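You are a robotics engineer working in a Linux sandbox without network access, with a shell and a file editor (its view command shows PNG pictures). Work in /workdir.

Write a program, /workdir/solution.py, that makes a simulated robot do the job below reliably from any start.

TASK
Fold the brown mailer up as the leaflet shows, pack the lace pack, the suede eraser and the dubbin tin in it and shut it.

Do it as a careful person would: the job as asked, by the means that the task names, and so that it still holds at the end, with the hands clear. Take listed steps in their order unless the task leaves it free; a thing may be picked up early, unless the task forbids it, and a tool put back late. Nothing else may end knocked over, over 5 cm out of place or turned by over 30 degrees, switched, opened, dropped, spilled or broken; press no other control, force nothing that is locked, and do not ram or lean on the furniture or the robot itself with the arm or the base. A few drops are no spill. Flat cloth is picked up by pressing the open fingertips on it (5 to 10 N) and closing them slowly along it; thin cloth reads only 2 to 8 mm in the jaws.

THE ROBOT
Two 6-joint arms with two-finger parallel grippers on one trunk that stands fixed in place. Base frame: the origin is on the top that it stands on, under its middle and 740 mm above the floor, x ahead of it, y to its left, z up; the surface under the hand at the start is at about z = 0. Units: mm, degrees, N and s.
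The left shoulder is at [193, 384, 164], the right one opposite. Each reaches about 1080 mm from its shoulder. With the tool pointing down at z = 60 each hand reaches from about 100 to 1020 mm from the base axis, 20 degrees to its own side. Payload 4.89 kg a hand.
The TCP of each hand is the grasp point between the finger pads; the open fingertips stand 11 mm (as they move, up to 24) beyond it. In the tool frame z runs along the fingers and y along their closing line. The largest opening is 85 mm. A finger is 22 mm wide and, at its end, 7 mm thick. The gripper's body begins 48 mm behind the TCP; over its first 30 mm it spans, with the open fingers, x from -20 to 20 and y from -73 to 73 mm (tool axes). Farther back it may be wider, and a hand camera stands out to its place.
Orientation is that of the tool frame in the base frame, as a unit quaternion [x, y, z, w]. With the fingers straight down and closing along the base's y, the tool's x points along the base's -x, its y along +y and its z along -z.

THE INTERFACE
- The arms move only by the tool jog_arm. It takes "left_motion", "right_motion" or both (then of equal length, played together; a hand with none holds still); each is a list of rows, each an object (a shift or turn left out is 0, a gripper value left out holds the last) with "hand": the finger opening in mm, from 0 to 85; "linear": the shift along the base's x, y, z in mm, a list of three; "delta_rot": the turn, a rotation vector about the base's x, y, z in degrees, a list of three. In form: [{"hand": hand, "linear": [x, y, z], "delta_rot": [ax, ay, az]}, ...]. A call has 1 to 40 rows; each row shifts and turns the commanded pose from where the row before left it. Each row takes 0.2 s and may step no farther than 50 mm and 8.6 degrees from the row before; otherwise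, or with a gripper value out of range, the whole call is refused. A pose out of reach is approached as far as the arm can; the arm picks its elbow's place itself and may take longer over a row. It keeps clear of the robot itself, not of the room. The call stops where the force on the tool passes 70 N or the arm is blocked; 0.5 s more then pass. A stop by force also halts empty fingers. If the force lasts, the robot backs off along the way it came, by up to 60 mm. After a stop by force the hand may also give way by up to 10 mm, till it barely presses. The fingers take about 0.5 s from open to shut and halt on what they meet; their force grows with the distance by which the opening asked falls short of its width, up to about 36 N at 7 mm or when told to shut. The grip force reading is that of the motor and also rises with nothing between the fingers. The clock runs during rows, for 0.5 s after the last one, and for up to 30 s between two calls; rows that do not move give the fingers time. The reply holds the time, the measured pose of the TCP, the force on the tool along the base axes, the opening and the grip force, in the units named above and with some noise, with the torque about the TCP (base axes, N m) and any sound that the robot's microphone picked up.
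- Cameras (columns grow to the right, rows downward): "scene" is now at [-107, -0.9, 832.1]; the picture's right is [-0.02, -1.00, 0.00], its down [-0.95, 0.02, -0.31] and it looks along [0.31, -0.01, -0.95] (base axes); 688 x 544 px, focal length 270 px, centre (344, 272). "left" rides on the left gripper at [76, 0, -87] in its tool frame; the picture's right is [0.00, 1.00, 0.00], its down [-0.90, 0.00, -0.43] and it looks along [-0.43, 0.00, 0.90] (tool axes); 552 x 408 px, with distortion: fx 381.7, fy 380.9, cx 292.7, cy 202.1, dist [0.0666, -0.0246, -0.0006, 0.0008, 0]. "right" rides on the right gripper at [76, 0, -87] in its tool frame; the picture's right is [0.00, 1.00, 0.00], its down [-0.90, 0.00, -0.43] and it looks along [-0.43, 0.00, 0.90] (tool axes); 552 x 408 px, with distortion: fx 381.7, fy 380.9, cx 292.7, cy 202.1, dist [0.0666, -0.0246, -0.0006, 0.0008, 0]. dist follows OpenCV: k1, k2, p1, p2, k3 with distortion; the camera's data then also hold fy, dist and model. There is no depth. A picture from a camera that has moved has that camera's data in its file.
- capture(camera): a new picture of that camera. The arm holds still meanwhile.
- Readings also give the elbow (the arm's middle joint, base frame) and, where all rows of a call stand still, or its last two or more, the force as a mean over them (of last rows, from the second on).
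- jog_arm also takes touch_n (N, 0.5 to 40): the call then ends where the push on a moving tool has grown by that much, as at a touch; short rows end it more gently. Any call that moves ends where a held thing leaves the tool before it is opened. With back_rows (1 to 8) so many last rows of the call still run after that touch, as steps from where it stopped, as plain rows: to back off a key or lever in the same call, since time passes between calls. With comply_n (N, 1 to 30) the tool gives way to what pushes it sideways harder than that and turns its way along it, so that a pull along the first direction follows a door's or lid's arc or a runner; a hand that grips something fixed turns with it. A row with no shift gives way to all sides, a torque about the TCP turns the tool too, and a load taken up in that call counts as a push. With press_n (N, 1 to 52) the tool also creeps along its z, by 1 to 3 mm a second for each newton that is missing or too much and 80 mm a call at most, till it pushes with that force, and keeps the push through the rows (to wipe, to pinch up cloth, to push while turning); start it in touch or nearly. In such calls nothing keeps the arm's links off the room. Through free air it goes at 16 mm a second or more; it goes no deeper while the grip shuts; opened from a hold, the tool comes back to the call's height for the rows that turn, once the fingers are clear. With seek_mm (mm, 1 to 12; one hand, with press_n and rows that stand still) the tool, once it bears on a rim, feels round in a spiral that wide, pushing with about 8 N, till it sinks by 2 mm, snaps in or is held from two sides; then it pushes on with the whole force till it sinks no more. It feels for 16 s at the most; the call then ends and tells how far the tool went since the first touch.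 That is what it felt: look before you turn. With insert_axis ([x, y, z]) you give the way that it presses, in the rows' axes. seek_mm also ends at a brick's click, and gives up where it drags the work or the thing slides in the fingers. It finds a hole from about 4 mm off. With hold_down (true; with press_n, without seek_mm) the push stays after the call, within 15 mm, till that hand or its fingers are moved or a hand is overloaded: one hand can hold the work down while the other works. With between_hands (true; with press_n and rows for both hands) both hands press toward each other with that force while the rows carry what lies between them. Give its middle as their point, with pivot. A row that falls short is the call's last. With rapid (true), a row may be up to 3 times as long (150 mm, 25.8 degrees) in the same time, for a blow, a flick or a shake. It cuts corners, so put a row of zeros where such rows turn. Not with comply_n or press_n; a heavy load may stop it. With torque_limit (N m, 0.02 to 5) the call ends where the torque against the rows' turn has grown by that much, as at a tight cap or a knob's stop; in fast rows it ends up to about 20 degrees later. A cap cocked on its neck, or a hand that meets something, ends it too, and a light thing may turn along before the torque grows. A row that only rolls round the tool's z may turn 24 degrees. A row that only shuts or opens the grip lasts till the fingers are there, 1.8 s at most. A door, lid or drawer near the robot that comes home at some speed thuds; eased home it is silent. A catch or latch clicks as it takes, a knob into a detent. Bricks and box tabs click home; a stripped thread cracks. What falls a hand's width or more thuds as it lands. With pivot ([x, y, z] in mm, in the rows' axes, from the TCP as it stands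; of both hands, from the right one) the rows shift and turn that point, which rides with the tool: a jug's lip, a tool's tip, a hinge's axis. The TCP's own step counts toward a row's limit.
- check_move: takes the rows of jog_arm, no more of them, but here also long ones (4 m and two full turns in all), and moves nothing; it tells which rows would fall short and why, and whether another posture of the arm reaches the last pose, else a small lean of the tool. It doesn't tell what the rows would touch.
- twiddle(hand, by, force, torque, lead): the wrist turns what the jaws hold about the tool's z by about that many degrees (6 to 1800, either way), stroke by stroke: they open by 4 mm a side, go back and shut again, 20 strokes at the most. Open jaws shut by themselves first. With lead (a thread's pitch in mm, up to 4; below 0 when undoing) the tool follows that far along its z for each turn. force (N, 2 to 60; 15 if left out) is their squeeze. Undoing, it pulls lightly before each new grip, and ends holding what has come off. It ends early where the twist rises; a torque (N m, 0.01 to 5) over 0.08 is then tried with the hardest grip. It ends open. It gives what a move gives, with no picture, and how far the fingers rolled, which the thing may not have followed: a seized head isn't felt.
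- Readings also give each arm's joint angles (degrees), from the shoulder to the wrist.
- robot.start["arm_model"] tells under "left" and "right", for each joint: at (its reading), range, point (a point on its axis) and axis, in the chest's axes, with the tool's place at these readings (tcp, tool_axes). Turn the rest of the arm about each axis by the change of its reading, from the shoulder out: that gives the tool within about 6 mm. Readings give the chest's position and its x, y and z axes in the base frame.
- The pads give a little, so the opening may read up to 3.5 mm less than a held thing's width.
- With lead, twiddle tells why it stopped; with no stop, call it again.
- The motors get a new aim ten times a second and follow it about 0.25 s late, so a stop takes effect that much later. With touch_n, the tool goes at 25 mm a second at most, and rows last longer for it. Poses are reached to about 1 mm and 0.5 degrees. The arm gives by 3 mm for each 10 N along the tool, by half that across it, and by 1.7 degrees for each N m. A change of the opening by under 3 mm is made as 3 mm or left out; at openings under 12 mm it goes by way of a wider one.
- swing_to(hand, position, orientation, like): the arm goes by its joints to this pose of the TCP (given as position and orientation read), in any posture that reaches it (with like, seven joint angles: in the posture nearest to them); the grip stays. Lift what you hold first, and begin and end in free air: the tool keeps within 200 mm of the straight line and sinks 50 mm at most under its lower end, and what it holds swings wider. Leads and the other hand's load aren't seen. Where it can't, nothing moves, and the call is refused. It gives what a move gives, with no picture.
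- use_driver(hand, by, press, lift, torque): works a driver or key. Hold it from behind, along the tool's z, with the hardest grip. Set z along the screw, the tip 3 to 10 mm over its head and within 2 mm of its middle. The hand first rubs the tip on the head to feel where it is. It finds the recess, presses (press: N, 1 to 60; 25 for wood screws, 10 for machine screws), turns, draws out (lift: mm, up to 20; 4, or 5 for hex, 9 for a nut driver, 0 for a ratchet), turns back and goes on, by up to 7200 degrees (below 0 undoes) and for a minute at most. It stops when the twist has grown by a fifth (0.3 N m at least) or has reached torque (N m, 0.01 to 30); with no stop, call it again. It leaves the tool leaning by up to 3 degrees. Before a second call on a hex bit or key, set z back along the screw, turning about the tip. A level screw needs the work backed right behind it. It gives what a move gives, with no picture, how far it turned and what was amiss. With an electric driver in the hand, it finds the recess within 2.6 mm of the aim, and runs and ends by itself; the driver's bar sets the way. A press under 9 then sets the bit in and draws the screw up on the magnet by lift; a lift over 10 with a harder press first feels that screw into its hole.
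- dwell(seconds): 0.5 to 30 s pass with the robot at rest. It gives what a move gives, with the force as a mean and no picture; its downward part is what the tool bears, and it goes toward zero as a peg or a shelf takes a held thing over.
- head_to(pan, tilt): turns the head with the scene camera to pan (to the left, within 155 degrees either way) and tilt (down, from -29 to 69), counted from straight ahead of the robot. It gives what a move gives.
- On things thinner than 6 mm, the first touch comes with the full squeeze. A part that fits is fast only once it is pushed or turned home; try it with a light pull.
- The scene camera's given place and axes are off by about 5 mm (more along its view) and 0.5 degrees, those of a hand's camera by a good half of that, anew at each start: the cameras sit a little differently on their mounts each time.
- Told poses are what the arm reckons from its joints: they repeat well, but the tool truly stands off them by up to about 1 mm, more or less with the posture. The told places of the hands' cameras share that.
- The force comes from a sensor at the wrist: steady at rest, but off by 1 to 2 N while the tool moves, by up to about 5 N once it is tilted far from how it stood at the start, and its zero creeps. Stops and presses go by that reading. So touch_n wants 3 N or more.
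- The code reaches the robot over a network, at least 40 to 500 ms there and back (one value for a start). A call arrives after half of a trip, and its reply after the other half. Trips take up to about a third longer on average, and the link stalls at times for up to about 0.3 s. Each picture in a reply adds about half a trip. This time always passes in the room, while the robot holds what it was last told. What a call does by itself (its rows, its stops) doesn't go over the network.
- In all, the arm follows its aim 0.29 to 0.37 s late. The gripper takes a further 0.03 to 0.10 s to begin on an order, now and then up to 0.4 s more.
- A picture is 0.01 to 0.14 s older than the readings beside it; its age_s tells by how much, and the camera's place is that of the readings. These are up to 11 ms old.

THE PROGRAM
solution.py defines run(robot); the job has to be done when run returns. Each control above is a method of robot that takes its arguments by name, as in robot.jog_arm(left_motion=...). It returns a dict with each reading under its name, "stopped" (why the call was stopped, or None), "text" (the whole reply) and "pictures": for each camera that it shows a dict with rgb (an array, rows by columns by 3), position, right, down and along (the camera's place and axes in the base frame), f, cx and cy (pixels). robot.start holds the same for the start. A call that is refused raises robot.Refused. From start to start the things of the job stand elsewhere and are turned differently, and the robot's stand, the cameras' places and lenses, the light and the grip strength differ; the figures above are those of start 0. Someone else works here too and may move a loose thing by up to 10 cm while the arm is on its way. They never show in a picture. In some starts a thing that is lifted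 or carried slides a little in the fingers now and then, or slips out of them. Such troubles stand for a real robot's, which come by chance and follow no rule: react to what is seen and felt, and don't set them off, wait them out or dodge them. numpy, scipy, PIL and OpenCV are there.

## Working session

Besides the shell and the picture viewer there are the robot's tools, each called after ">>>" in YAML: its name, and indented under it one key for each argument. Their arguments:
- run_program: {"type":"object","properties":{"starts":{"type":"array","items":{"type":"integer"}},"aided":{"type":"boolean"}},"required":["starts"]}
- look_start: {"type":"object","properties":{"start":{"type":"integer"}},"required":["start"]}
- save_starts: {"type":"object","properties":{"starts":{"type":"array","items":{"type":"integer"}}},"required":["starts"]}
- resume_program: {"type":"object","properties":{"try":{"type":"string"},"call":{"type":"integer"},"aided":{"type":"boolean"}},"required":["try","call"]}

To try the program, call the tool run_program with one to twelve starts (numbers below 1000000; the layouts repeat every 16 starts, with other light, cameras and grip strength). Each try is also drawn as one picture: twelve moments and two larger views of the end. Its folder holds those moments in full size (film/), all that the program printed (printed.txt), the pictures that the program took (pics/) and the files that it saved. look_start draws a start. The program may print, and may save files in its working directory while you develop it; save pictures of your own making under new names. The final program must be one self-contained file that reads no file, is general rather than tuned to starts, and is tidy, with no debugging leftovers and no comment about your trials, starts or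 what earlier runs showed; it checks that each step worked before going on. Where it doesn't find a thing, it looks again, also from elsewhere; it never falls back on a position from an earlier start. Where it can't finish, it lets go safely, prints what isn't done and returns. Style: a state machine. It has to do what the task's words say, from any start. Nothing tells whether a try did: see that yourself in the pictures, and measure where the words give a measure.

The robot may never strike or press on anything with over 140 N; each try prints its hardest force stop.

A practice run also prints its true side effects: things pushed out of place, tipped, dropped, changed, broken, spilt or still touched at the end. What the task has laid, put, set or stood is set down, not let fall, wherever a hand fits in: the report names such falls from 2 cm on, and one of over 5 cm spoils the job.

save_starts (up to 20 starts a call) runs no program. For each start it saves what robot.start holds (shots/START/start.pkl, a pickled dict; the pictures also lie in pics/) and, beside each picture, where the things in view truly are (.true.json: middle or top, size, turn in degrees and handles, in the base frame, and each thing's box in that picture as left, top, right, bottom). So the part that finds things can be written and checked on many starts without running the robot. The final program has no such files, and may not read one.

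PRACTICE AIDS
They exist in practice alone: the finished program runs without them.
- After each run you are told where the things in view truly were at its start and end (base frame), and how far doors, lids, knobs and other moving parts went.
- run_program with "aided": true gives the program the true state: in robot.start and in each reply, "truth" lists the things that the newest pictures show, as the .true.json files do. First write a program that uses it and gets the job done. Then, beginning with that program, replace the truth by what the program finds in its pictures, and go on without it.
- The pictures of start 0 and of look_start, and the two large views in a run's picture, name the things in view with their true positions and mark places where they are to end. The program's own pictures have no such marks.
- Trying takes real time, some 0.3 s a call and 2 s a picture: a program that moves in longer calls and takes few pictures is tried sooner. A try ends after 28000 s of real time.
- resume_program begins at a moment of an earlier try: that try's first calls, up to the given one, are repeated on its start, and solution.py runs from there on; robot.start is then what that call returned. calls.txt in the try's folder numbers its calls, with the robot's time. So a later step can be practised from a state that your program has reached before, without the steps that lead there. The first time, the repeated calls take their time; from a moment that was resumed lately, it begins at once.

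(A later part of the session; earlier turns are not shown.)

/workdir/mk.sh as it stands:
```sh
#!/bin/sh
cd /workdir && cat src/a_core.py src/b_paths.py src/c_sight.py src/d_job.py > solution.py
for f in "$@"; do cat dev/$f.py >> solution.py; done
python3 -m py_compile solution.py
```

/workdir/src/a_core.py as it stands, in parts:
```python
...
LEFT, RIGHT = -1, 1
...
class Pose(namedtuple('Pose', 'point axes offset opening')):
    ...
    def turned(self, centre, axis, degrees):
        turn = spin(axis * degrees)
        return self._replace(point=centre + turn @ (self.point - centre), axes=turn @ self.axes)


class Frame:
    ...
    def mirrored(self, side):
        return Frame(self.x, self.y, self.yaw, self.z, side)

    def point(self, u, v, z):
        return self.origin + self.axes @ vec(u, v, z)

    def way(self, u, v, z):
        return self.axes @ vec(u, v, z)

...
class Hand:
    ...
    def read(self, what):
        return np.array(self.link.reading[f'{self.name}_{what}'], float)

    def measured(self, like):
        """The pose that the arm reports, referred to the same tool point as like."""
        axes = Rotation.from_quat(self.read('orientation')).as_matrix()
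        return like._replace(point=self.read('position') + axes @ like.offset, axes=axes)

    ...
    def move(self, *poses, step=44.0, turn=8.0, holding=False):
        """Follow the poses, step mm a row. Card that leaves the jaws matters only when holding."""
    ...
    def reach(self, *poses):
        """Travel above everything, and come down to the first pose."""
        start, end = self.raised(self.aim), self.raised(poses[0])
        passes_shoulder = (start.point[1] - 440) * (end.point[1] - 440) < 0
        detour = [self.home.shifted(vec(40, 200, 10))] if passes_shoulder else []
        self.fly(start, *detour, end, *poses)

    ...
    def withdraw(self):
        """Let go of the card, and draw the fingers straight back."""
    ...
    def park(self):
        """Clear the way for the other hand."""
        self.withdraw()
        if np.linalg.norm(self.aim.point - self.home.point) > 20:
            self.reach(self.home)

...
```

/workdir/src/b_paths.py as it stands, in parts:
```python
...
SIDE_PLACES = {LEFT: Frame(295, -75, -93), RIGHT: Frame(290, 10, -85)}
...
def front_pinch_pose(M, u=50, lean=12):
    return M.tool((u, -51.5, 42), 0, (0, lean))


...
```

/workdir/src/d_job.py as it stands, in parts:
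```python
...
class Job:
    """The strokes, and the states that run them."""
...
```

>>> run_program:
  starts: [118]
  aided: true

```text
start 118: the program ran to its end; ended at 770 s after 283 calls; force stops 0; side effects: none; picture: runs/053_start118/film.png
truly, at the start (base frame, mm): brown mailer middle [167.0, -70.0, 2.0], turned -126.0 degrees; lace pack middle [173.0, 254.0, 12.0], turned -86.0 degrees; brown mailer inside top [171.0, -73.0, 3.0], turned -126.0 degrees; suede eraser middle [117.0, 248.0, 12.0], turned -81.0 degrees; dubbin tin middle [50.0, 241.0, 13.0], turned -84.0 degrees; door lever middle [664.0, 661.0, 281.0], turned to -0.0 degrees (shut 0.0, open 40.0); mailer leaflet middle [570.0, -106.0, 133.0], turned -105.0 degrees; brown mailer left lid wing middle [371.0, -87.0, 2.0], turned to 0.0 degrees (shut 90.0, open 0.0); brown mailer left back ear middle [301.0, -34.0, 2.0], turned to 0.0 degrees (shut 90.0, open 0.0); brown mailer left inner wall middle [288.0, 98.0, 2.0], turned to 0.0 degrees (shut 90.0, open 0.0); brown mailer left wall top middle [264.0, 65.0, 2.0], turned to 0.0 degrees (shut 90.0, open 0.0); brown mailer left outer wall middle [241.0, 32.0, 2.0], turned to -0.0 degrees (shut 90.0, open 0.0); orange t-shirt middle [351.0, 300.0, 30.0], its own corners (two of the hem, then the upper outer ends) [[274.0, 321.0, 2.0], [340.0, 271.0, 4.0], [339.0, 214.0, 1.0], [296.0, 389.0, 1.0]], the middle of its top edge [450.0, 275.0, 9.0], 18% lying open; brown mailer lid middle [311.0, -173.0, 2.0], turned to -0.0 degrees (shut 90.0, open 0.0); brown mailer tuck flap middle [379.0, -222.0, 2.0], turned to -0.0 degrees (shut 90.0, open 0.0); brown mailer back wall middle [240.0, -122.0, 2.0], turned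 to -0.0 degrees (shut 90.0, open 0.0)
truly, at the end (base frame, mm): brown mailer middle [290.0, 8.0, 2.0], turned -85.0 degrees; lace pack middle [173.0, 254.0, 12.0], turned -86.0 degrees; brown mailer inside top [294.0, 8.0, 3.0], turned -85.0 degrees; suede eraser middle [117.0, 248.0, 12.0], turned -81.0 degrees; dubbin tin middle [50.0, 241.0, 13.0], turned -84.0 degrees; brown mailer left lid wing middle [336.0, 116.0, 125.0], turned to -0.0 degrees (shut 90.0, open 0.0); brown mailer tuck flap middle [346.0, 12.0, 210.0], turned to 1.2 degrees (shut 90.0, open 0.0); brown mailer left wall top middle [282.0, 92.0, 77.0], turned to 87.7 degrees (shut 90.0, open 0.0); orange t-shirt middle [351.0, 300.0, 30.0], its own corners (two of the hem, then the upper outer ends) [[274.0, 321.0, 2.0], [340.0, 271.0, 4.0], [339.0, 214.0, 1.0], [296.0, 389.0, 1.0]], the middle of its top edge [450.0, 275.0, 9.0], 18% lying open; brown mailer lid middle [344.0, 12.0, 126.0], turned to -0.3 degrees (shut 90.0, open 0.0); brown mailer right lid wing middle [353.0, -92.0, 125.0], turned to -0.0 degrees (shut 90.0, open 0.0); brown mailer left outer wall middle [282.0, 96.0, 39.0], turned to 89.6 degrees (shut 90.0, open 0.0); brown mailer left inner wall middle [283.0, 89.0, 40.0], turned to 91.8 degrees (shut 90.0, open 0.0); brown mailer left front ear middle [254.0, 90.0, 37.0], turned to 89.5 degrees (shut 90.0, open 0.0); brown mailer right inner wall middle [307.0, -197.0, 21.0], turned to 1.0 degrees (shut 90.0, open 0.0); yellow t-shirt middle [317.0, -507.0, 30.0], its own corners (two of the hem, then the upper outer ends) [[283.0, -579.0, 2.0], [343.0, -523.0, 4.0], [399.0, -533.0, 1.0], [220.0, -545.0, 1.0]], the middle of its top edge [359.0, -414.0, 9.0], 18% lying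 open
truly, parts that move: door lever turns from 0 (shut) to 40 (open) degrees: -0 at the start, -0 to -0 on the way, -0 at the end; brown mailer left lid wing turns from 90 (shut) to 0 (open) degrees: 0 at the start, 0 to 0 on the way, -0 at the end; brown mailer left back ear turns from 90 (shut) to 0 (open) degrees: 0 at the start, -33.1 to 90 on the way, 89.4 at the end; brown mailer left inner wall turns from 90 (shut) to 0 (open) degrees: 0 at the start, 0 to 109.4 on the way, 91.8 at the end; brown mailer left wall top turns from 90 (shut) to 0 (open) degrees: 0 at the start, 0 to 91.8 on the way, 87.7 at the end; brown mailer left outer wall turns from 90 (shut) to 0 (open) degrees: -0 at the start, -0.2 to 90.3 on the way, 89.6 at the end; brown mailer lid turns from 90 (shut) to 0 (open) degrees: -0 at the start, -0.3 to 8.5 on the way, -0.3 at the end; brown mailer tuck flap turns from 90 (shut) to 0 (open) degrees: -0 at the start, -1 to 3.8 on the way, 1.2 at the end
[14] 28s find the mailer: (166,-70,-126) e[-0.8  0.1  0.1] ag0.93
    mount [-0.4, -2.62, 5.55, 0.21, -0.15, -0.03]
  [31] stop: stopped in row 3 (right hand): the held thing left the tool; the comma
[35] 91s lift the lid off the table: (166,-65,-127) e[-2.   1.5  0.1] ag0.77 BW=22/23
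[42] 112s make room round the mailer: (205,-103,-125) e[-1.6  1.4 -0.8] ag0.76
[49] 130s make room round the mailer: (210,-112,-124) e[-2.   1.3 -0.1] ag0.78
[64] 175s make room round the mailer: (212,-105,-86) e[-2.8  0.3 -0.8] ag0.84
[71] 193s make room round the mailer: (211,-112,-85) e[-2.2  0.4 -0.4] ag0.83
  [87] stop: stopped in row 3 (right hand): the held thing left the tool; the comma
[91] 253s raise the lid: (208,-107,-86) e[-1.2  0.8  0. ] ag0.88 BW=45/43
[111] 309s fold the back wall: (208,-103,-87) e[-1.   0.4 -0.7] ag0.93 BW=85/84 LBE=-14/-14 RBE=-15/-14
[121] 334s move the mailer out: (274,-82,-72) e[-1.5  0.1 -0.4] ag0.91
[143] 392s raise the front wall: (277,-82,-73) e[-1.6 -0.2 -0.3] ag0.84 FW=23/24
[162] 440s fold the front wall: (279,-77,-73) e[-1.1 -0.5  0. ] ag0.93 FW=87/87 LFE=-18/-19 RFE=-18/-19
[185] 503s fold the right ears in: (294,-75,-93) e[-1.4  0.6 -0.4] ag0.90 BW=81/81 RBE=64/62 RFE=91/90
[203] 558s fold the left ears in: (294,-74,-93) e[-1.  -0.3 -0.2] ag0.95 BW=77/76 LBE=65/64 LFE=92/90
[212] 586s start the left wall: (294,-75,-93) e[-1.   0.1 -0.2] ag0.91 BW=72/71 LOW=25
  [221] stop: stopped in row 4 (left hand): the held thing left the tool; the comman
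  [231] heard: click
[240] 659s lock the left wall: (285,-74,-93) e[-0.5  0.8 -0.1] ag0.93
[254] 697s start the right wall: (291,6,-85) e[-0.6  0.5 -0.5] ag0.90 ROW=7
[268] 732s start the right wall: (290,8,-86) e[-0.  1. -0.] ag0.92
start the right wall: the left arm cannot reach [234.  55.  42.]
[282] 767s start the right wall: (290,8,-86) e[-0.4  0.4 -0.7] ag0.94
Could not start the right wall: the left arm cannot reach [234.  55.  42.].
Not done: start the right wall, lock the right wall, set the box ready, pack the lace pack, pack the suede eraser, pack the dubbin tin, set the goods right, fold the left wing, fold the right wing, fold the tuck flap, shut the lid.
```

```bash
cd /workdir; sed -n 238,285p runs/053_start118/calls.txt | cut -c1-260; ls runs/053_start118 runs/053_start118/film
```

```text
238 655.4 s jog_arm
239 659.1 s jog_arm
240 659.4 s capture
241 663.0 s jog_arm
242 666.9 s jog_arm
243 669.0 s jog_arm
244 672.0 s jog_arm
245 680.9 s jog_arm
246 682.0 s jog_arm
247 683.2 s jog_arm
248 686.3 s jog_arm
249 687.9 s jog_arm
250 690.0 s jog_arm
251 692.3 s jog_arm
252 693.5 s jog_arm
253 696.6 s jog_arm
254 696.9 s capture
255 700.3 s jog_arm
256 703.9 s jog_arm
257 706.0 s jog_arm
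258 707.5 s jog_arm
259 716.5 s jog_arm
260 717.6 s jog_arm
261 718.8 s jog_arm
262 721.5 s jog_arm
263 723.1 s jog_arm
264 725.2 s jog_arm
265 727.5 s jog_arm
266 728.7 s jog_arm
267 731.8 s jog_arm
268 732.0 s capture
269 735.5 s jog_arm
270 739.1 s jog_arm
271 741.2 s jog_arm
272 742.7 s jog_arm
273 751.7 s jog_arm
274 752.8 s jog_arm
275 753.9 s jog_arm
276 756.3 s jog_arm
277 757.8 s jog_arm
278 760.0 s jog_arm
279 762.3 s jog_arm
280 763.4 s jog_arm
281 766.6 s jog_arm
282 766.8 s capture
283 770.3 s jog_arm
runs/053_start118:
calls.txt
film
film.png
looks.pkl
pics
printed.txt
solution.py

runs/053_start118/film:
00_0s.png
01_26s.png
02_69s.png
03_97s.png
04_131s.png
05_186s.png
06_235s.png
07_334s.png
08_413s.png
09_517s.png
10_718s.png
11_770s.png
```

View /workdir/runs/053_start118/film.png

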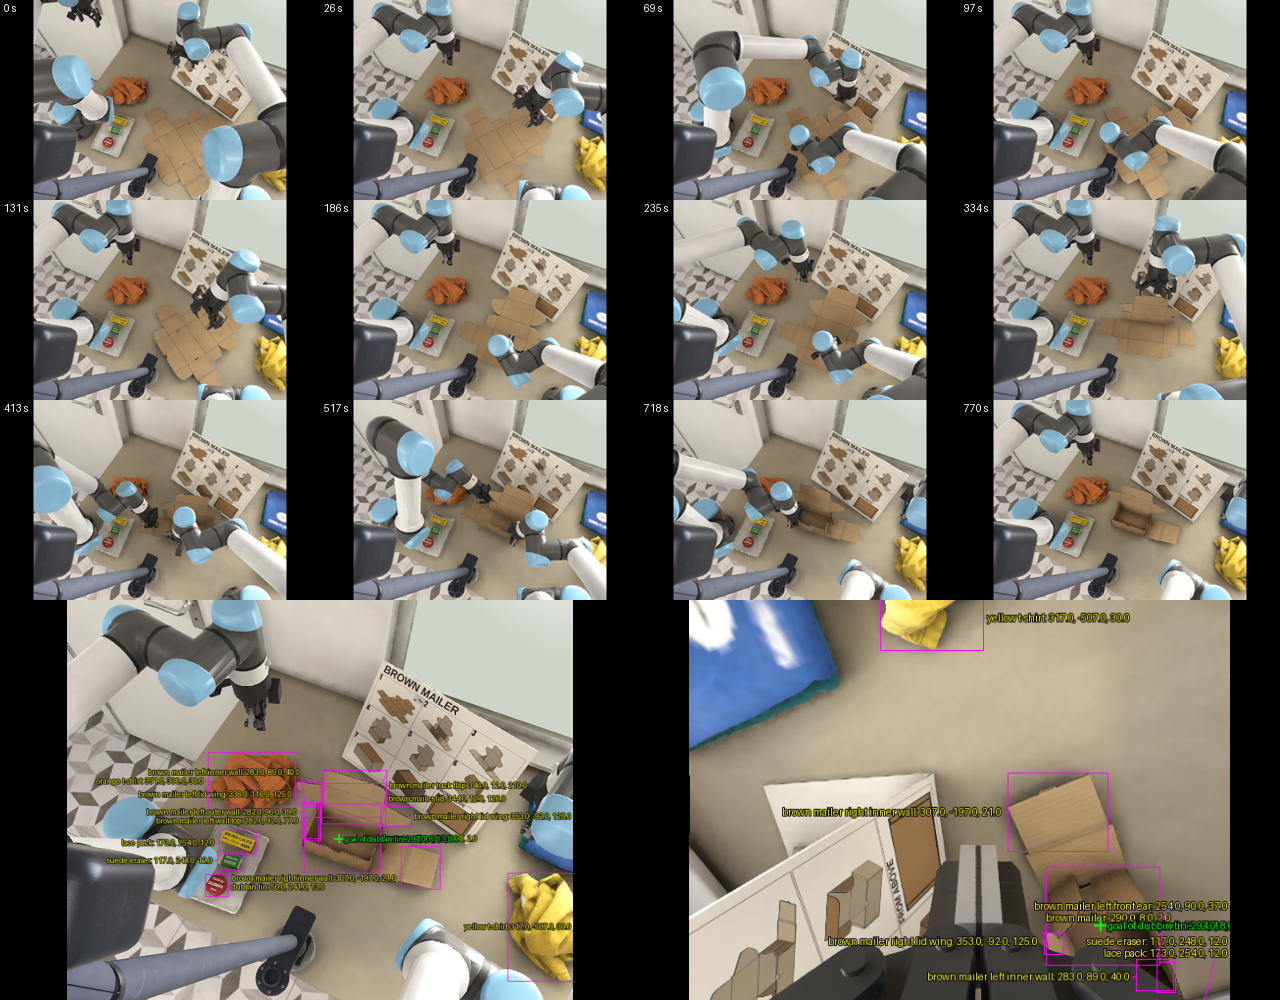

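```bash
cd /workdir; ls -l --time-style=full-iso runs/053_start118 runs/053_start118/pics | awk '{print $7,$9}' | cut -c1-8,19- | head -50; cat > dev/y1.py <<'E'


def run(robot):
    job = Job(robot); job.right.withdraw(); job.right.park()
    for side in (RIGHT, LEFT):
        hand, M = job.hands[-side], SIDE_PLACES[side].mirrored(side)
        job.hands[side].park()
        home = front_pinch_pose(SIDE_PLACES[side].mirrored(-side)); hand.reach(home)
        crease, axis = M.point(88, 0, 1.6), np.cross(Z, M.way(1, 0, 0))
        for a in (20, 30, 40, 50, 60, 70, 30, 0):
            p = home.turned(crease, axis, a); hand.move(p, step=9, turn=3); m = hand.measured(p)
            print(side, a, m.point - p.point, Rotation.from_matrix(m.axes @ p.axes.T).as_rotvec(degrees=True), hand.read('joint angles'), [l for l in hand.link.reading['text'].splitlines()[:2]][0][:150])
        hand.park()
E
./mk.sh x_log y1
```

```text
 
 
00:00:00 calls.txt
00:35:56 film
00:00:00 film.png
00:35:07 looks.pkl
00:35:07 pics
00:35:07 printed.txt
00:07:20 solution.py
 
 
 
00:00:00 000_left.json
00:00:00 000_left.png
00:00:00 000_right.json
00:00:00 000_right.png
00:00:00 000_scene.json
00:00:00 000_scene.png
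00:00:00 002_right.json
00:00:00 002_right.png
00:00:00 005_right.json
00:00:00 005_right.png
00:00:00 008_right.json
00:00:00 008_right.png
00:00:00 012_right.json
00:00:00 012_right.png
00:00:00 018_right.json
00:00:00 018_right.png
00:00:00 048_right.json
00:00:00 048_right.png
00:00:00 058_right.json
00:00:00 058_right.png
00:00:00 067_right.json
00:00:00 067_right.png
00:00:00 086_right.json
00:00:00 086_right.png
00:00:00 095_right.json
00:00:00 095_right.png
00:00:00 120_right.json
00:00:00 120_right.png
00:00:00 143_right.json
00:00:00 143_right.png
00:00:00 155_right.json
00:00:00 155_right.png
00:00:00 180_right.json
00:00:00 180_right.png
00:00:00 201_right.json
00:00:00 201_right.png
00:00:00 226_right.json
00:00:00 226_right.png
```

>>> run_program:
  starts: [118]
  aided: true

```text
start 118: the program ran to its end; ended at 66 s after 29 calls; force stops 0; side effects: none; picture: runs/054_start118/film.png
truly, at the start (base frame, mm): brown mailer middle [167.0, -70.0, 2.0], turned -126.0 degrees; lace pack middle [173.0, 254.0, 12.0], turned -86.0 degrees; brown mailer inside top [171.0, -73.0, 3.0], turned -126.0 degrees; suede eraser middle [117.0, 248.0, 12.0], turned -81.0 degrees; dubbin tin middle [50.0, 241.0, 13.0], turned -84.0 degrees; door lever middle [664.0, 661.0, 281.0], turned to -0.0 degrees (shut 0.0, open 40.0); mailer leaflet middle [570.0, -106.0, 133.0], turned -105.0 degrees; brown mailer left lid wing middle [371.0, -87.0, 2.0], turned to 0.0 degrees (shut 90.0, open 0.0); brown mailer left back ear middle [301.0, -34.0, 2.0], turned to 0.0 degrees (shut 90.0, open 0.0); brown mailer left inner wall middle [288.0, 98.0, 2.0], turned to 0.0 degrees (shut 90.0, open 0.0); brown mailer left wall top middle [264.0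, 65.0, 2.0], turned to 0.0 degrees (shut 90.0, open 0.0); brown mailer left outer wall middle [241.0, 32.0, 2.0], turned to -0.0 degrees (shut 90.0, open 0.0); orange t-shirt middle [351.0, 300.0, 30.0], its own corners (two of the hem, then the upper outer ends) [[274.0, 321.0, 2.0], [340.0, 271.0, 4.0], [339.0, 214.0, 1.0], [296.0, 389.0, 1.0]], the middle of its top edge [450.0, 275.0, 9.0], 18% lying open; brown mailer lid middle [311.0, -173.0, 2.0], turned to -0.0 degrees (shut 90.0, open 0.0); brown mailer tuck flap middle [379.0, -222.0, 2.0], turned to -0.0 degrees (shut 90.0, open 0.0); brown mailer back wall middle [240.0, -122.0, 2.0], turned to -0.0 degrees (shut 90.0, open 0.0)
truly, at the end (base frame, mm): brown mailer middle [167.0, -70.0, 2.0], turned -126.0 degrees; lace pack middle [173.0, 254.0, 12.0], turned -86.0 degrees; brown mailer inside top [171.0, -73.0, 3.0], turned -126.0 degrees; suede eraser middle [117.0, 248.0, 12.0], turned -81.0 degrees; dubbin tin middle [50.0, 241.0, 13.0], turned -84.0 degrees; orange t-shirt middle [351.0, 300.0, 30.0], its own corners (two of the hem, then the upper outer ends) [[274.0, 321.0, 2.0], [340.0, 271.0, 4.0], [339.0, 214.0, 1.0], [296.0, 389.0, 1.0]], the middle of its top edge [450.0, 275.0, 9.0], 18% lying open; yellow t-shirt middle [317.0, -507.0, 30.0], its own corners (two of the hem, then the upper outer ends) [[283.0, -579.0, 2.0], [343.0, -523.0, 4.0], [399.0, -533.0, 1.0], [220.0, -545.0, 1.0]], the middle of its top edge [359.0, -414.0, 9.0], 18% lying open; brown mailer tuck flap middle [379.0, -222.0, 2.0], turned to -0.0 degrees (shut 90.0, open 0.0); brown mailer right lid wing middle [249.0, -257.0, 2.0], turned to 0.0 degrees (shut 90.0, open 0.0); brown mailer left inner wall middle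 [288.0, 98.0, 2.0], turned to 0.0 degrees (shut 90.0, open 0.0); brown mailer lid middle [311.0, -173.0, 2.0], turned to -0.0 degrees (shut 90.0, open 0.0); brown mailer left wall top middle [264.0, 65.0, 2.0], turned to 0.0 degrees (shut 90.0, open 0.0); brown mailer right back ear middle [176.0, -209.0, 2.0], turned to 0.0 degrees (shut 90.0, open 0.0); brown mailer left outer wall middle [241.0, 32.0, 2.0], turned to -0.0 degrees (shut 90.0, open 0.0); mailer leaflet middle [570.0, -106.0, 133.0], turned -105.0 degrees; goods tray middle [106.0, 246.0, 6.0], turned -84.0 degrees
truly, parts that move: door lever turns from 0 (shut) to 40 (open) degrees: -0 at the start, -0 to -0 on the way, -0 at the end; brown mailer left lid wing turns from 90 (shut) to 0 (open) degrees: 0 at the start, 0 to 0 on the way, 0 at the end; brown mailer left back ear turns from 90 (shut) to 0 (open) degrees: 0 at the start, 0 to 0 on the way, 0 at the end; brown mailer left inner wall turns from 90 (shut) to 0 (open) degrees: 0 at the start, 0 to 0 on the way, 0 at the end; brown mailer left wall top turns from 90 (shut) to 0 (open) degrees: 0 at the start, 0 to 0 on the way, 0 at the end; brown mailer left outer wall turns from 90 (shut) to 0 (open) degrees: -0 at the start, -0 to -0 on the way, -0 at the end; brown mailer lid turns from 90 (shut) to 0 (open) degrees: -0 at the start, -0 to -0 on the way, -0 at the end; brown mailer tuck flap turns from 90 (shut) to 0 (open) degrees: -0 at the start, -0 to -0 on the way, -0 at the end
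1 20 [ 0.2 -0.2 -0.1] [ 0.1 -0.   0.2] [ 50.1   3.    0.  122.5 118.8  94.7 -34.4] time_s: 14.7
1 30 [-0.5  0.3 -0.6] [-0.3  0.2  0.1] [ 54.    9.    0.  111.5 105.   98.8 -29.7] time_s: 16.4
1 40 [ 0.1  0.  -0.2] [0.  0.  0.3] [ 57.4  16.6   0.   99.6  90.9 102.5 -24.6] time_s: 18.1
1 50 [-0.2  0.3 -0.6] [-0.4  0.1  0. ] [ 60.   24.9   0.   87.5  77.3 104.9 -20.4] time_s: 19.9
1 60 [ 0.3 -0.2 -0.4] [-0.  -0.1  0.1] [ 62.1  34.4   0.   74.1  62.9 106.8 -15.7] time_s: 21.6
1 70 [ 0.3  0.4 -0.7] [-0.1  0.2 -0.1] [ 63.6  44.7   0.   59.8  48.3 107.9 -11.9] time_s: 23.3
1 30 [ 0.5  0.1 -0.8] [0.1 0.2 0.2] [ 54.1   9.2   0.  111.2 104.7  99.1 -29.4] time_s: 27.1
1 0 [ 0.4  0.2 -0.3] [0.  0.3 0.1] [ 38.8  -3.2   0.  143.2 148.3  81.2 -45.4] time_s: 30.0
-1 20 [-0.5  0.2 -0.4] [-0.   0.   0.1] [ 43.3  -5.5   0.  130.9 119.7  95.5 -43.4] time_s: 44.1
-1 30 [-0.5 -0.  -0.1] [-0.2 -0.1 -0.1] [ 49.    1.1   0.  120.6 107.2 101.1 -36.5] time_s: 45.9
-1 40 [-0.6 -0.2 -0.5] [ 0.1 -0.2 -0.1] [ 53.4   8.5   0.  110.2  95.  105.1 -30.2] time_s: 47.6
-1 50 [-0.2  0.1 -0.4] [ 0. -0.  0.] [ 56.8  16.9   0.   99.2  82.1 108.  -24.6] time_s: 49.3
-1 60 [-0.4 -0.1 -0.3] [ 0.  -0.3  0.1] [ 59.7  25.9   0.   87.8  69.1 110.2 -19. ] time_s: 51.1
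-1 70 [-0.7 -0.  -0.4] [-0.1 -0.   0.1] [ 61.7  35.4   0.   76.   56.  111.3 -14.1] time_s: 52.9
-1 30 [-0.5  0.  -0.4] [-0.3  0.1 -0.3] [ 49.    1.2   0.  120.5 107.1 101.1 -36.3] time_s: 56.6
-1 0 [-1.3  0.  -0.4] [-0.1  0.2 -0.2] [ 27.4 -13.3   0.  150.2 142.8  79.7 -58.9] time_s: 59.6
```

```bash
cd /workdir; ls; wc -l src/*.py dev/*.py
```

```text
__pycache__
build.sh
dev
mk.sh
pics
runs
shots
solution.py
src
src_ctx5
start0
tmp
   301 src/a_core.py
   144 src/b_paths.py
   363 src/c_sight.py
   428 src/d_job.py
    88 dev/base.py
    37 dev/chk.py
    53 dev/d_rig.py
    27 dev/e1.py
    14 dev/e10.py
    14 dev/e11.py
    11 dev/e12.py
    17 dev/e13.py
    35 dev/e14.py
    26 dev/e15.py
    10 dev/e16.py
    31 dev/e17.py
     7 dev/e2.py
     8 dev/e3.py
    16 dev/e4.py
    28 dev/e5.py
    15 dev/e6.py
     9 dev/e7.py
    12 dev/e8.py
    13 dev/e9.py
    90 dev/geo.py
    55 dev/kin.py
    15 dev/lay.py
   227 dev/m1_core.py
    78 dev/m2_paths.py
   246 dev/m3_steps.py
    16 dev/mont.py
    21 dev/p1.py
    22 dev/p2.py
    28 dev/p3.py
    24 dev/p4.py
    39 dev/p5.py
    19 dev/p6.py
    29 dev/p7.py
    16 dev/p8.py
    16 dev/show.py
    19 dev/t1.py
    11 dev/t10.py
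     4 dev/t11.py
    15 dev/t12.py
    19 dev/t13.py
    19 dev/t14.py
     6 dev/t15.py
    14 dev/t16.py
     8 dev/t17.py
    22 dev/t18.py
    16 dev/t19.py
    27 dev/t2.py
    16 dev/t20.py
    11 dev/t21.py
    26 dev/t3.py
    19 dev/t4.py
    16 dev/t5.py
    16 dev/t6.py
    22 dev/t7.py
     8 dev/t8.py
    13 dev/t9.py
    28 dev/tools.py
    11 dev/v0.py
    53 dev/v1.py
    16 dev/v2.py
    16 dev/v3.py
    21 dev/v4.py
    28 dev/v5.py
    22 dev/vlib.py
    89 dev/x_log.py
    19 dev/x_resume.py
    87 dev/x_truth.py
    13 dev/y1.py
    22 dev/y2.py
  3400 total
```

```bash
cd /workdir; cat src/a_core.py
```

```text
"""Fold the mailer, pack the three goods and shut the lid.

The job is a state machine: each state works one stroke with both hands, then the right hand's
camera measures the mailer, and the state is left only when its goal is seen or heard to hold.
"""
import re
from collections import namedtuple

import cv2
import numpy as np
from scipy.optimize import least_squares
from scipy.spatial.transform import Rotation

X, Y, Z = np.eye(3)
LEFT, RIGHT = -1, 1
HIGH = 290.0


class Failed(Exception):
    """A stroke did not go as planned."""


# ---------------------------------------------------------------- poses

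def vec(*values):
    return np.array(values, float)


def unit(v):
    return v / np.linalg.norm(v)


def cosd(degrees):
    return np.cos(np.radians(degrees))


def sind(degrees):
    return np.sin(np.radians(degrees))


def spin(degrees):
    """Matrix of a rotation vector."""
    return Rotation.from_rotvec(degrees, degrees=True).as_matrix()


def bearing(azimuth, tilt=90):
    """Unit vector that leans from the vertical by tilt toward an azimuth."""
    return vec(cosd(azimuth) * sind(tilt), sind(azimuth) * sind(tilt), cosd(tilt))


def fingertip(opening):
    """How far the fingertips stand beyond the TCP."""
    return np.interp(opening, [0, 20, 40, 60, 85], [23.8, 23.9, 22.5, 18.9, 10.8])


def between(knots, count):
    """The knots of a path with count points on each leg."""
    return [point for a, b in zip(knots, knots[1:]) for point in np.linspace(a, b, count + 1)[1:]]


class Pose(namedtuple('Pose', 'point axes offset opening')):
    """A point of the tool (offset, in tool axes) at a place, with the jaws' opening."""

    @property
    def tcp(self):
        return self.point - self.axes @ self.offset

    def shifted(self, shift):
        return self._replace(point=self.point + shift)

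    def backed(self, distance):
        return self.shifted(-distance * self.axes[:, 2])

    def at_height(self, z):
        return self.shifted((z - self.point[2]) * Z)

    def opened(self, opening):
        return self._replace(opening=opening)

    def turned(self, centre, axis, degrees):
        turn = spin(axis * degrees)
        return self._replace(point=centre + turn @ (self.point - centre), axes=turn @ self.axes)


class Frame:
    """A frame on the table; side LEFT mirrors it, so one stroke serves both sides."""

    def __init__(self, x, y, yaw, z=0.0, side=RIGHT):
        self.x, self.y, self.yaw, self.z = x, y, yaw, z
        self.origin = vec(x, y, z)
        self.axes = np.column_stack([side * bearing(yaw), bearing(yaw + 90), Z])

    def mirrored(self, side):
        return Frame(self.x, self.y, self.yaw, self.z, side)

    def point(self, u, v, z):
        return self.origin + self.axes @ vec(u, v, z)

    def way(self, u, v, z):
        return self.axes @ vec(u, v, z)

    def local(self, point):
        return (point - self.origin) @ self.axes

    def near(self, other, distance, degrees=180):
        return np.linalg.norm(self.origin - other.origin) < distance and abs(self.yaw - other.yaw) < degrees

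    def tool(self, tip, camera, lean=(0, 0), lead=0.0, opening=0.0):
        """Fingertip at tip, wrist leaning (azimuth, tilt), camera toward an azimuth.

        lead moves the reference point along the tool's x, to an edge of the fingertip."""
        z = -self.axes @ bearing(*lean)
        x = self.axes @ bearing(camera)
        x = unit(x - z * (x @ z))
        return Pose(self.point(*tip), np.column_stack([x, np.cross(z, x), z]),
                    vec(lead, 0, fingertip(opening)), opening)

    def against(self, spot, normal, camera, lean=(0, 0)):
        """Shut fingertip touching a spot on a face that has this outward normal."""
        pose, normal = self.tool(spot, camera, lean), self.way(*normal)
        return pose.shifted(normal * (np.abs(normal @ pose.axes[:, :2]) @ [11, 7]))


BASE = Frame(0, 0, 0)


# ---------------------------------------------------------------- hands

class Link:
    """The robot, its newest readings and the clicks that it has heard."""

    def __init__(self, robot):
        self.robot, self.reading, self.clicks = robot, robot.start, 0

    def call(self, control, **arguments):
        try:
            self.reading = getattr(self.robot, control)(**arguments)
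        except self.robot.Refused as refusal:
            raise Failed(f'the robot refused a move: {refusal}')
        self.clicks += self.reading['text'].count('click')
        return self.reading['stopped']


class Hand:
    """One arm, moved along lists of poses."""

    def __init__(self, link, side):
        self.link, self.name = link, 'left' if side == LEFT else 'right'
        self.home = BASE.tool((350, 240 if side == LEFT else -340, HIGH), -110 * side)
        self.lowest = HIGH if side == LEFT else 130
        self.aim = self.measured(self.home).opened(float(self.read('opening')))

    def read(self, what):
        return np.array(self.link.reading[f'{self.name}_{what}'], float)

    def measured(self, like):
        """The pose that the arm reports, referred to the same tool point as like."""
        axes = Rotation.from_quat(self.read('orientation')).as_matrix()
        return like._replace(point=self.read('position') + axes @ like.offset, axes=axes)

    def raised(self, pose):
        """The pose at the height of travel, which for the right hand sinks under the left arm."""
        return pose.at_height(max(pose.point[2], np.interp(pose.point[1], [130, 220], [HIGH, self.lowest])))

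    def holds(self):
        """Whether something keeps the jaws apart."""
        return self.aim.opening + 1.5 < self.read('opening')

    def track(self, poses, step, turn):
        """Poses on the way through the given ones, one for each row."""
        track, last = [], self.aim
        for pose in poses:
            start = last.tcp + last.axes @ pose.offset
            twist = Rotation.from_matrix(pose.axes @ last.axes.T).as_rotvec(degrees=True)
            count = int(max(np.linalg.norm(pose.point - start) / step, np.linalg.norm(twist) / turn)) + 1
            track += [Pose(start + share * (pose.point - start), spin(twist * share) @ last.axes, pose.offset,
                           last.opening + share * (pose.opening - last.opening))
                      for share in np.arange(1, count + 1) / count]
            last = pose
        return track

    def rows(self, track):
        return [{'linear': (pose.tcp - last.tcp).tolist(),
                 'delta_rot': Rotation.from_matrix(pose.axes @ last.axes.T).as_rotvec(degrees=True).tolist(),
                 'hand': float(np.clip(pose.opening, 0, 85))}
                for last, pose in zip([self.aim] + track, track)]

    def jog(self, rows, **options):
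        return self.link.call('jog_arm', **{self.name + '_motion': rows}, **options)

    def move(self, *poses, step=44.0, turn=8.0, holding=False):
        """Follow the poses, step mm a row. Card that leaves the jaws matters only when holding."""
        track = self.track(poses, step, turn)
        while track:
            part, track = track[:40], track[40:]
            stopped = self.jog(self.rows(part))
            if not stopped:
                self.aim = part[-1]
                continue
            row = re.search(r'row (\d+)', stopped)
            done = int(np.clip(int(row.group(1)), 1, len(part))) if row else len(part)
            self.aim = self.measured(part[done - 1])
            if 'left the tool' not in stopped:
                raise Failed(f'the {self.name} arm {stopped}')
            if holding and not self.holds():
                raise Failed(f'the {self.name} hand lost its hold')
            track = self.track(part[done:] + track or part[-1:], step, turn)

    def fly(self, *poses, **options):
        """Move through free air and check that the arm got there."""
        goal = poses[-1]
        for _ in range(3):
            self.move(*poses, **options)
            self.aim, poses = self.measured(goal), [goal]
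            if np.linalg.norm(self.aim.point - goal.point) < 1.2:
                return
        if np.linalg.norm(self.aim.point - goal.point) > 4:
            raise Failed(f'the {self.name} arm cannot reach {goal.point.round()}')

    def reach(self, *poses):
        """Travel above everything, and come down to the first pose."""
        start, end = self.raised(self.aim), self.raised(poses[0])
        passes_shoulder = (start.point[1] - 440) * (end.point[1] - 440) < 0
        detour = [self.home.shifted(vec(40, 200, 10))] if passes_shoulder else []
        self.fly(start, *detour, end, *poses)

    def grip(self, opening):
        """Set the jaws, wait for them and return what they read."""
        self.jog([{'hand': opening}] * 4)
        self.aim = self.aim.opened(opening)
        return float(self.read('opening'))

    def pinch(self, pose, opening, approach=0):
        """Come astride one sheet of card and shut the jaws on it."""
        self.reach(pose.opened(opening).backed(approach), pose.opened(opening))
        if not 1.5 < self.grip(0) < 8:
            raise Failed('there is no card between the jaws')

    def withdraw(self):
        """Let go of the card, and draw the fingers straight back."""
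        if self.raised(self.aim).point[2] < self.aim.point[2] + 10:
            return
        if self.holds():
            self.grip(min(float(self.read('opening')) + 22, 85))
        self.move(self.aim.backed(20), step=10)
        self.move(self.aim.backed(25), self.raised(self.aim.backed(25)))

    def park(self):
        """Clear the way for the other hand."""
        self.withdraw()
        if np.linalg.norm(self.aim.point - self.home.point) > 20:
            self.reach(self.home)

    def feel(self, pose, force=3.0, step=1.0, missed=None):
        """Move toward the pose till the tool touches; missed is the complaint if it does not."""
        touched = self.jog(self.rows(self.track([pose], step, 8.0)[:40]), touch_n=force)
        self.aim = self.measured(pose)
        if touched and 'as much as was asked' not in touched:
            raise Failed(f'the {self.name} arm {touched}')
        if missed and not touched:
            raise Failed(missed)
        return touched

    def land(self, pose, force=3.0):
        """Come down till the fingertips touch, near the pose."""
        self.reach(pose.shifted(12 * Z))
        self.feel(pose.shifted(-8 * Z), force, missed='there is nothing under the fingers')

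    def bear(self, force):
        """Press down on what the fingertips touch, and keep the push."""
        self.jog([{}] * 6, press_n=force, hold_down=True, insert_axis=[0, 0, -1])
        self.aim = self.measured(self.aim)

    def hold(self, pose, force):
        """Come down on the card and keep it pressed to the table."""
        self.land(pose, 4)
        self.bear(force)

    def drag(self, pose, shift):
        """Draw what lies under the fingertip along; the fingertip slips by a fifth of the way."""
        self.land(pose)
        down = self.aim.shifted(-2 * Z)
        self.move(down, down, down.shifted(1.25 * shift), step=5)

    def catch_edge(self, pose, way, force):
        """From beside a cut edge, press the fingertip on it so that friction can lift it."""
        if pose.point[2] < 3:
            self.land(pose.at_height(0))
            self.move(self.aim.shifted(0.35 * Z))
        else:
            self.reach(pose)
        idle = self.read('wrist_force')
        self.feel(self.aim.shifted(23 * way), step=0.7, missed='the edge of the card is not there')
        for _ in range(6):
            lack = force + (self.read('wrist_force') - idle) @ way
            if lack < 1:
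                break
            self.move(self.aim.shifted(way * np.clip(0.4 * lack, 0.8, 2.5)), step=1)
        return self.aim
```

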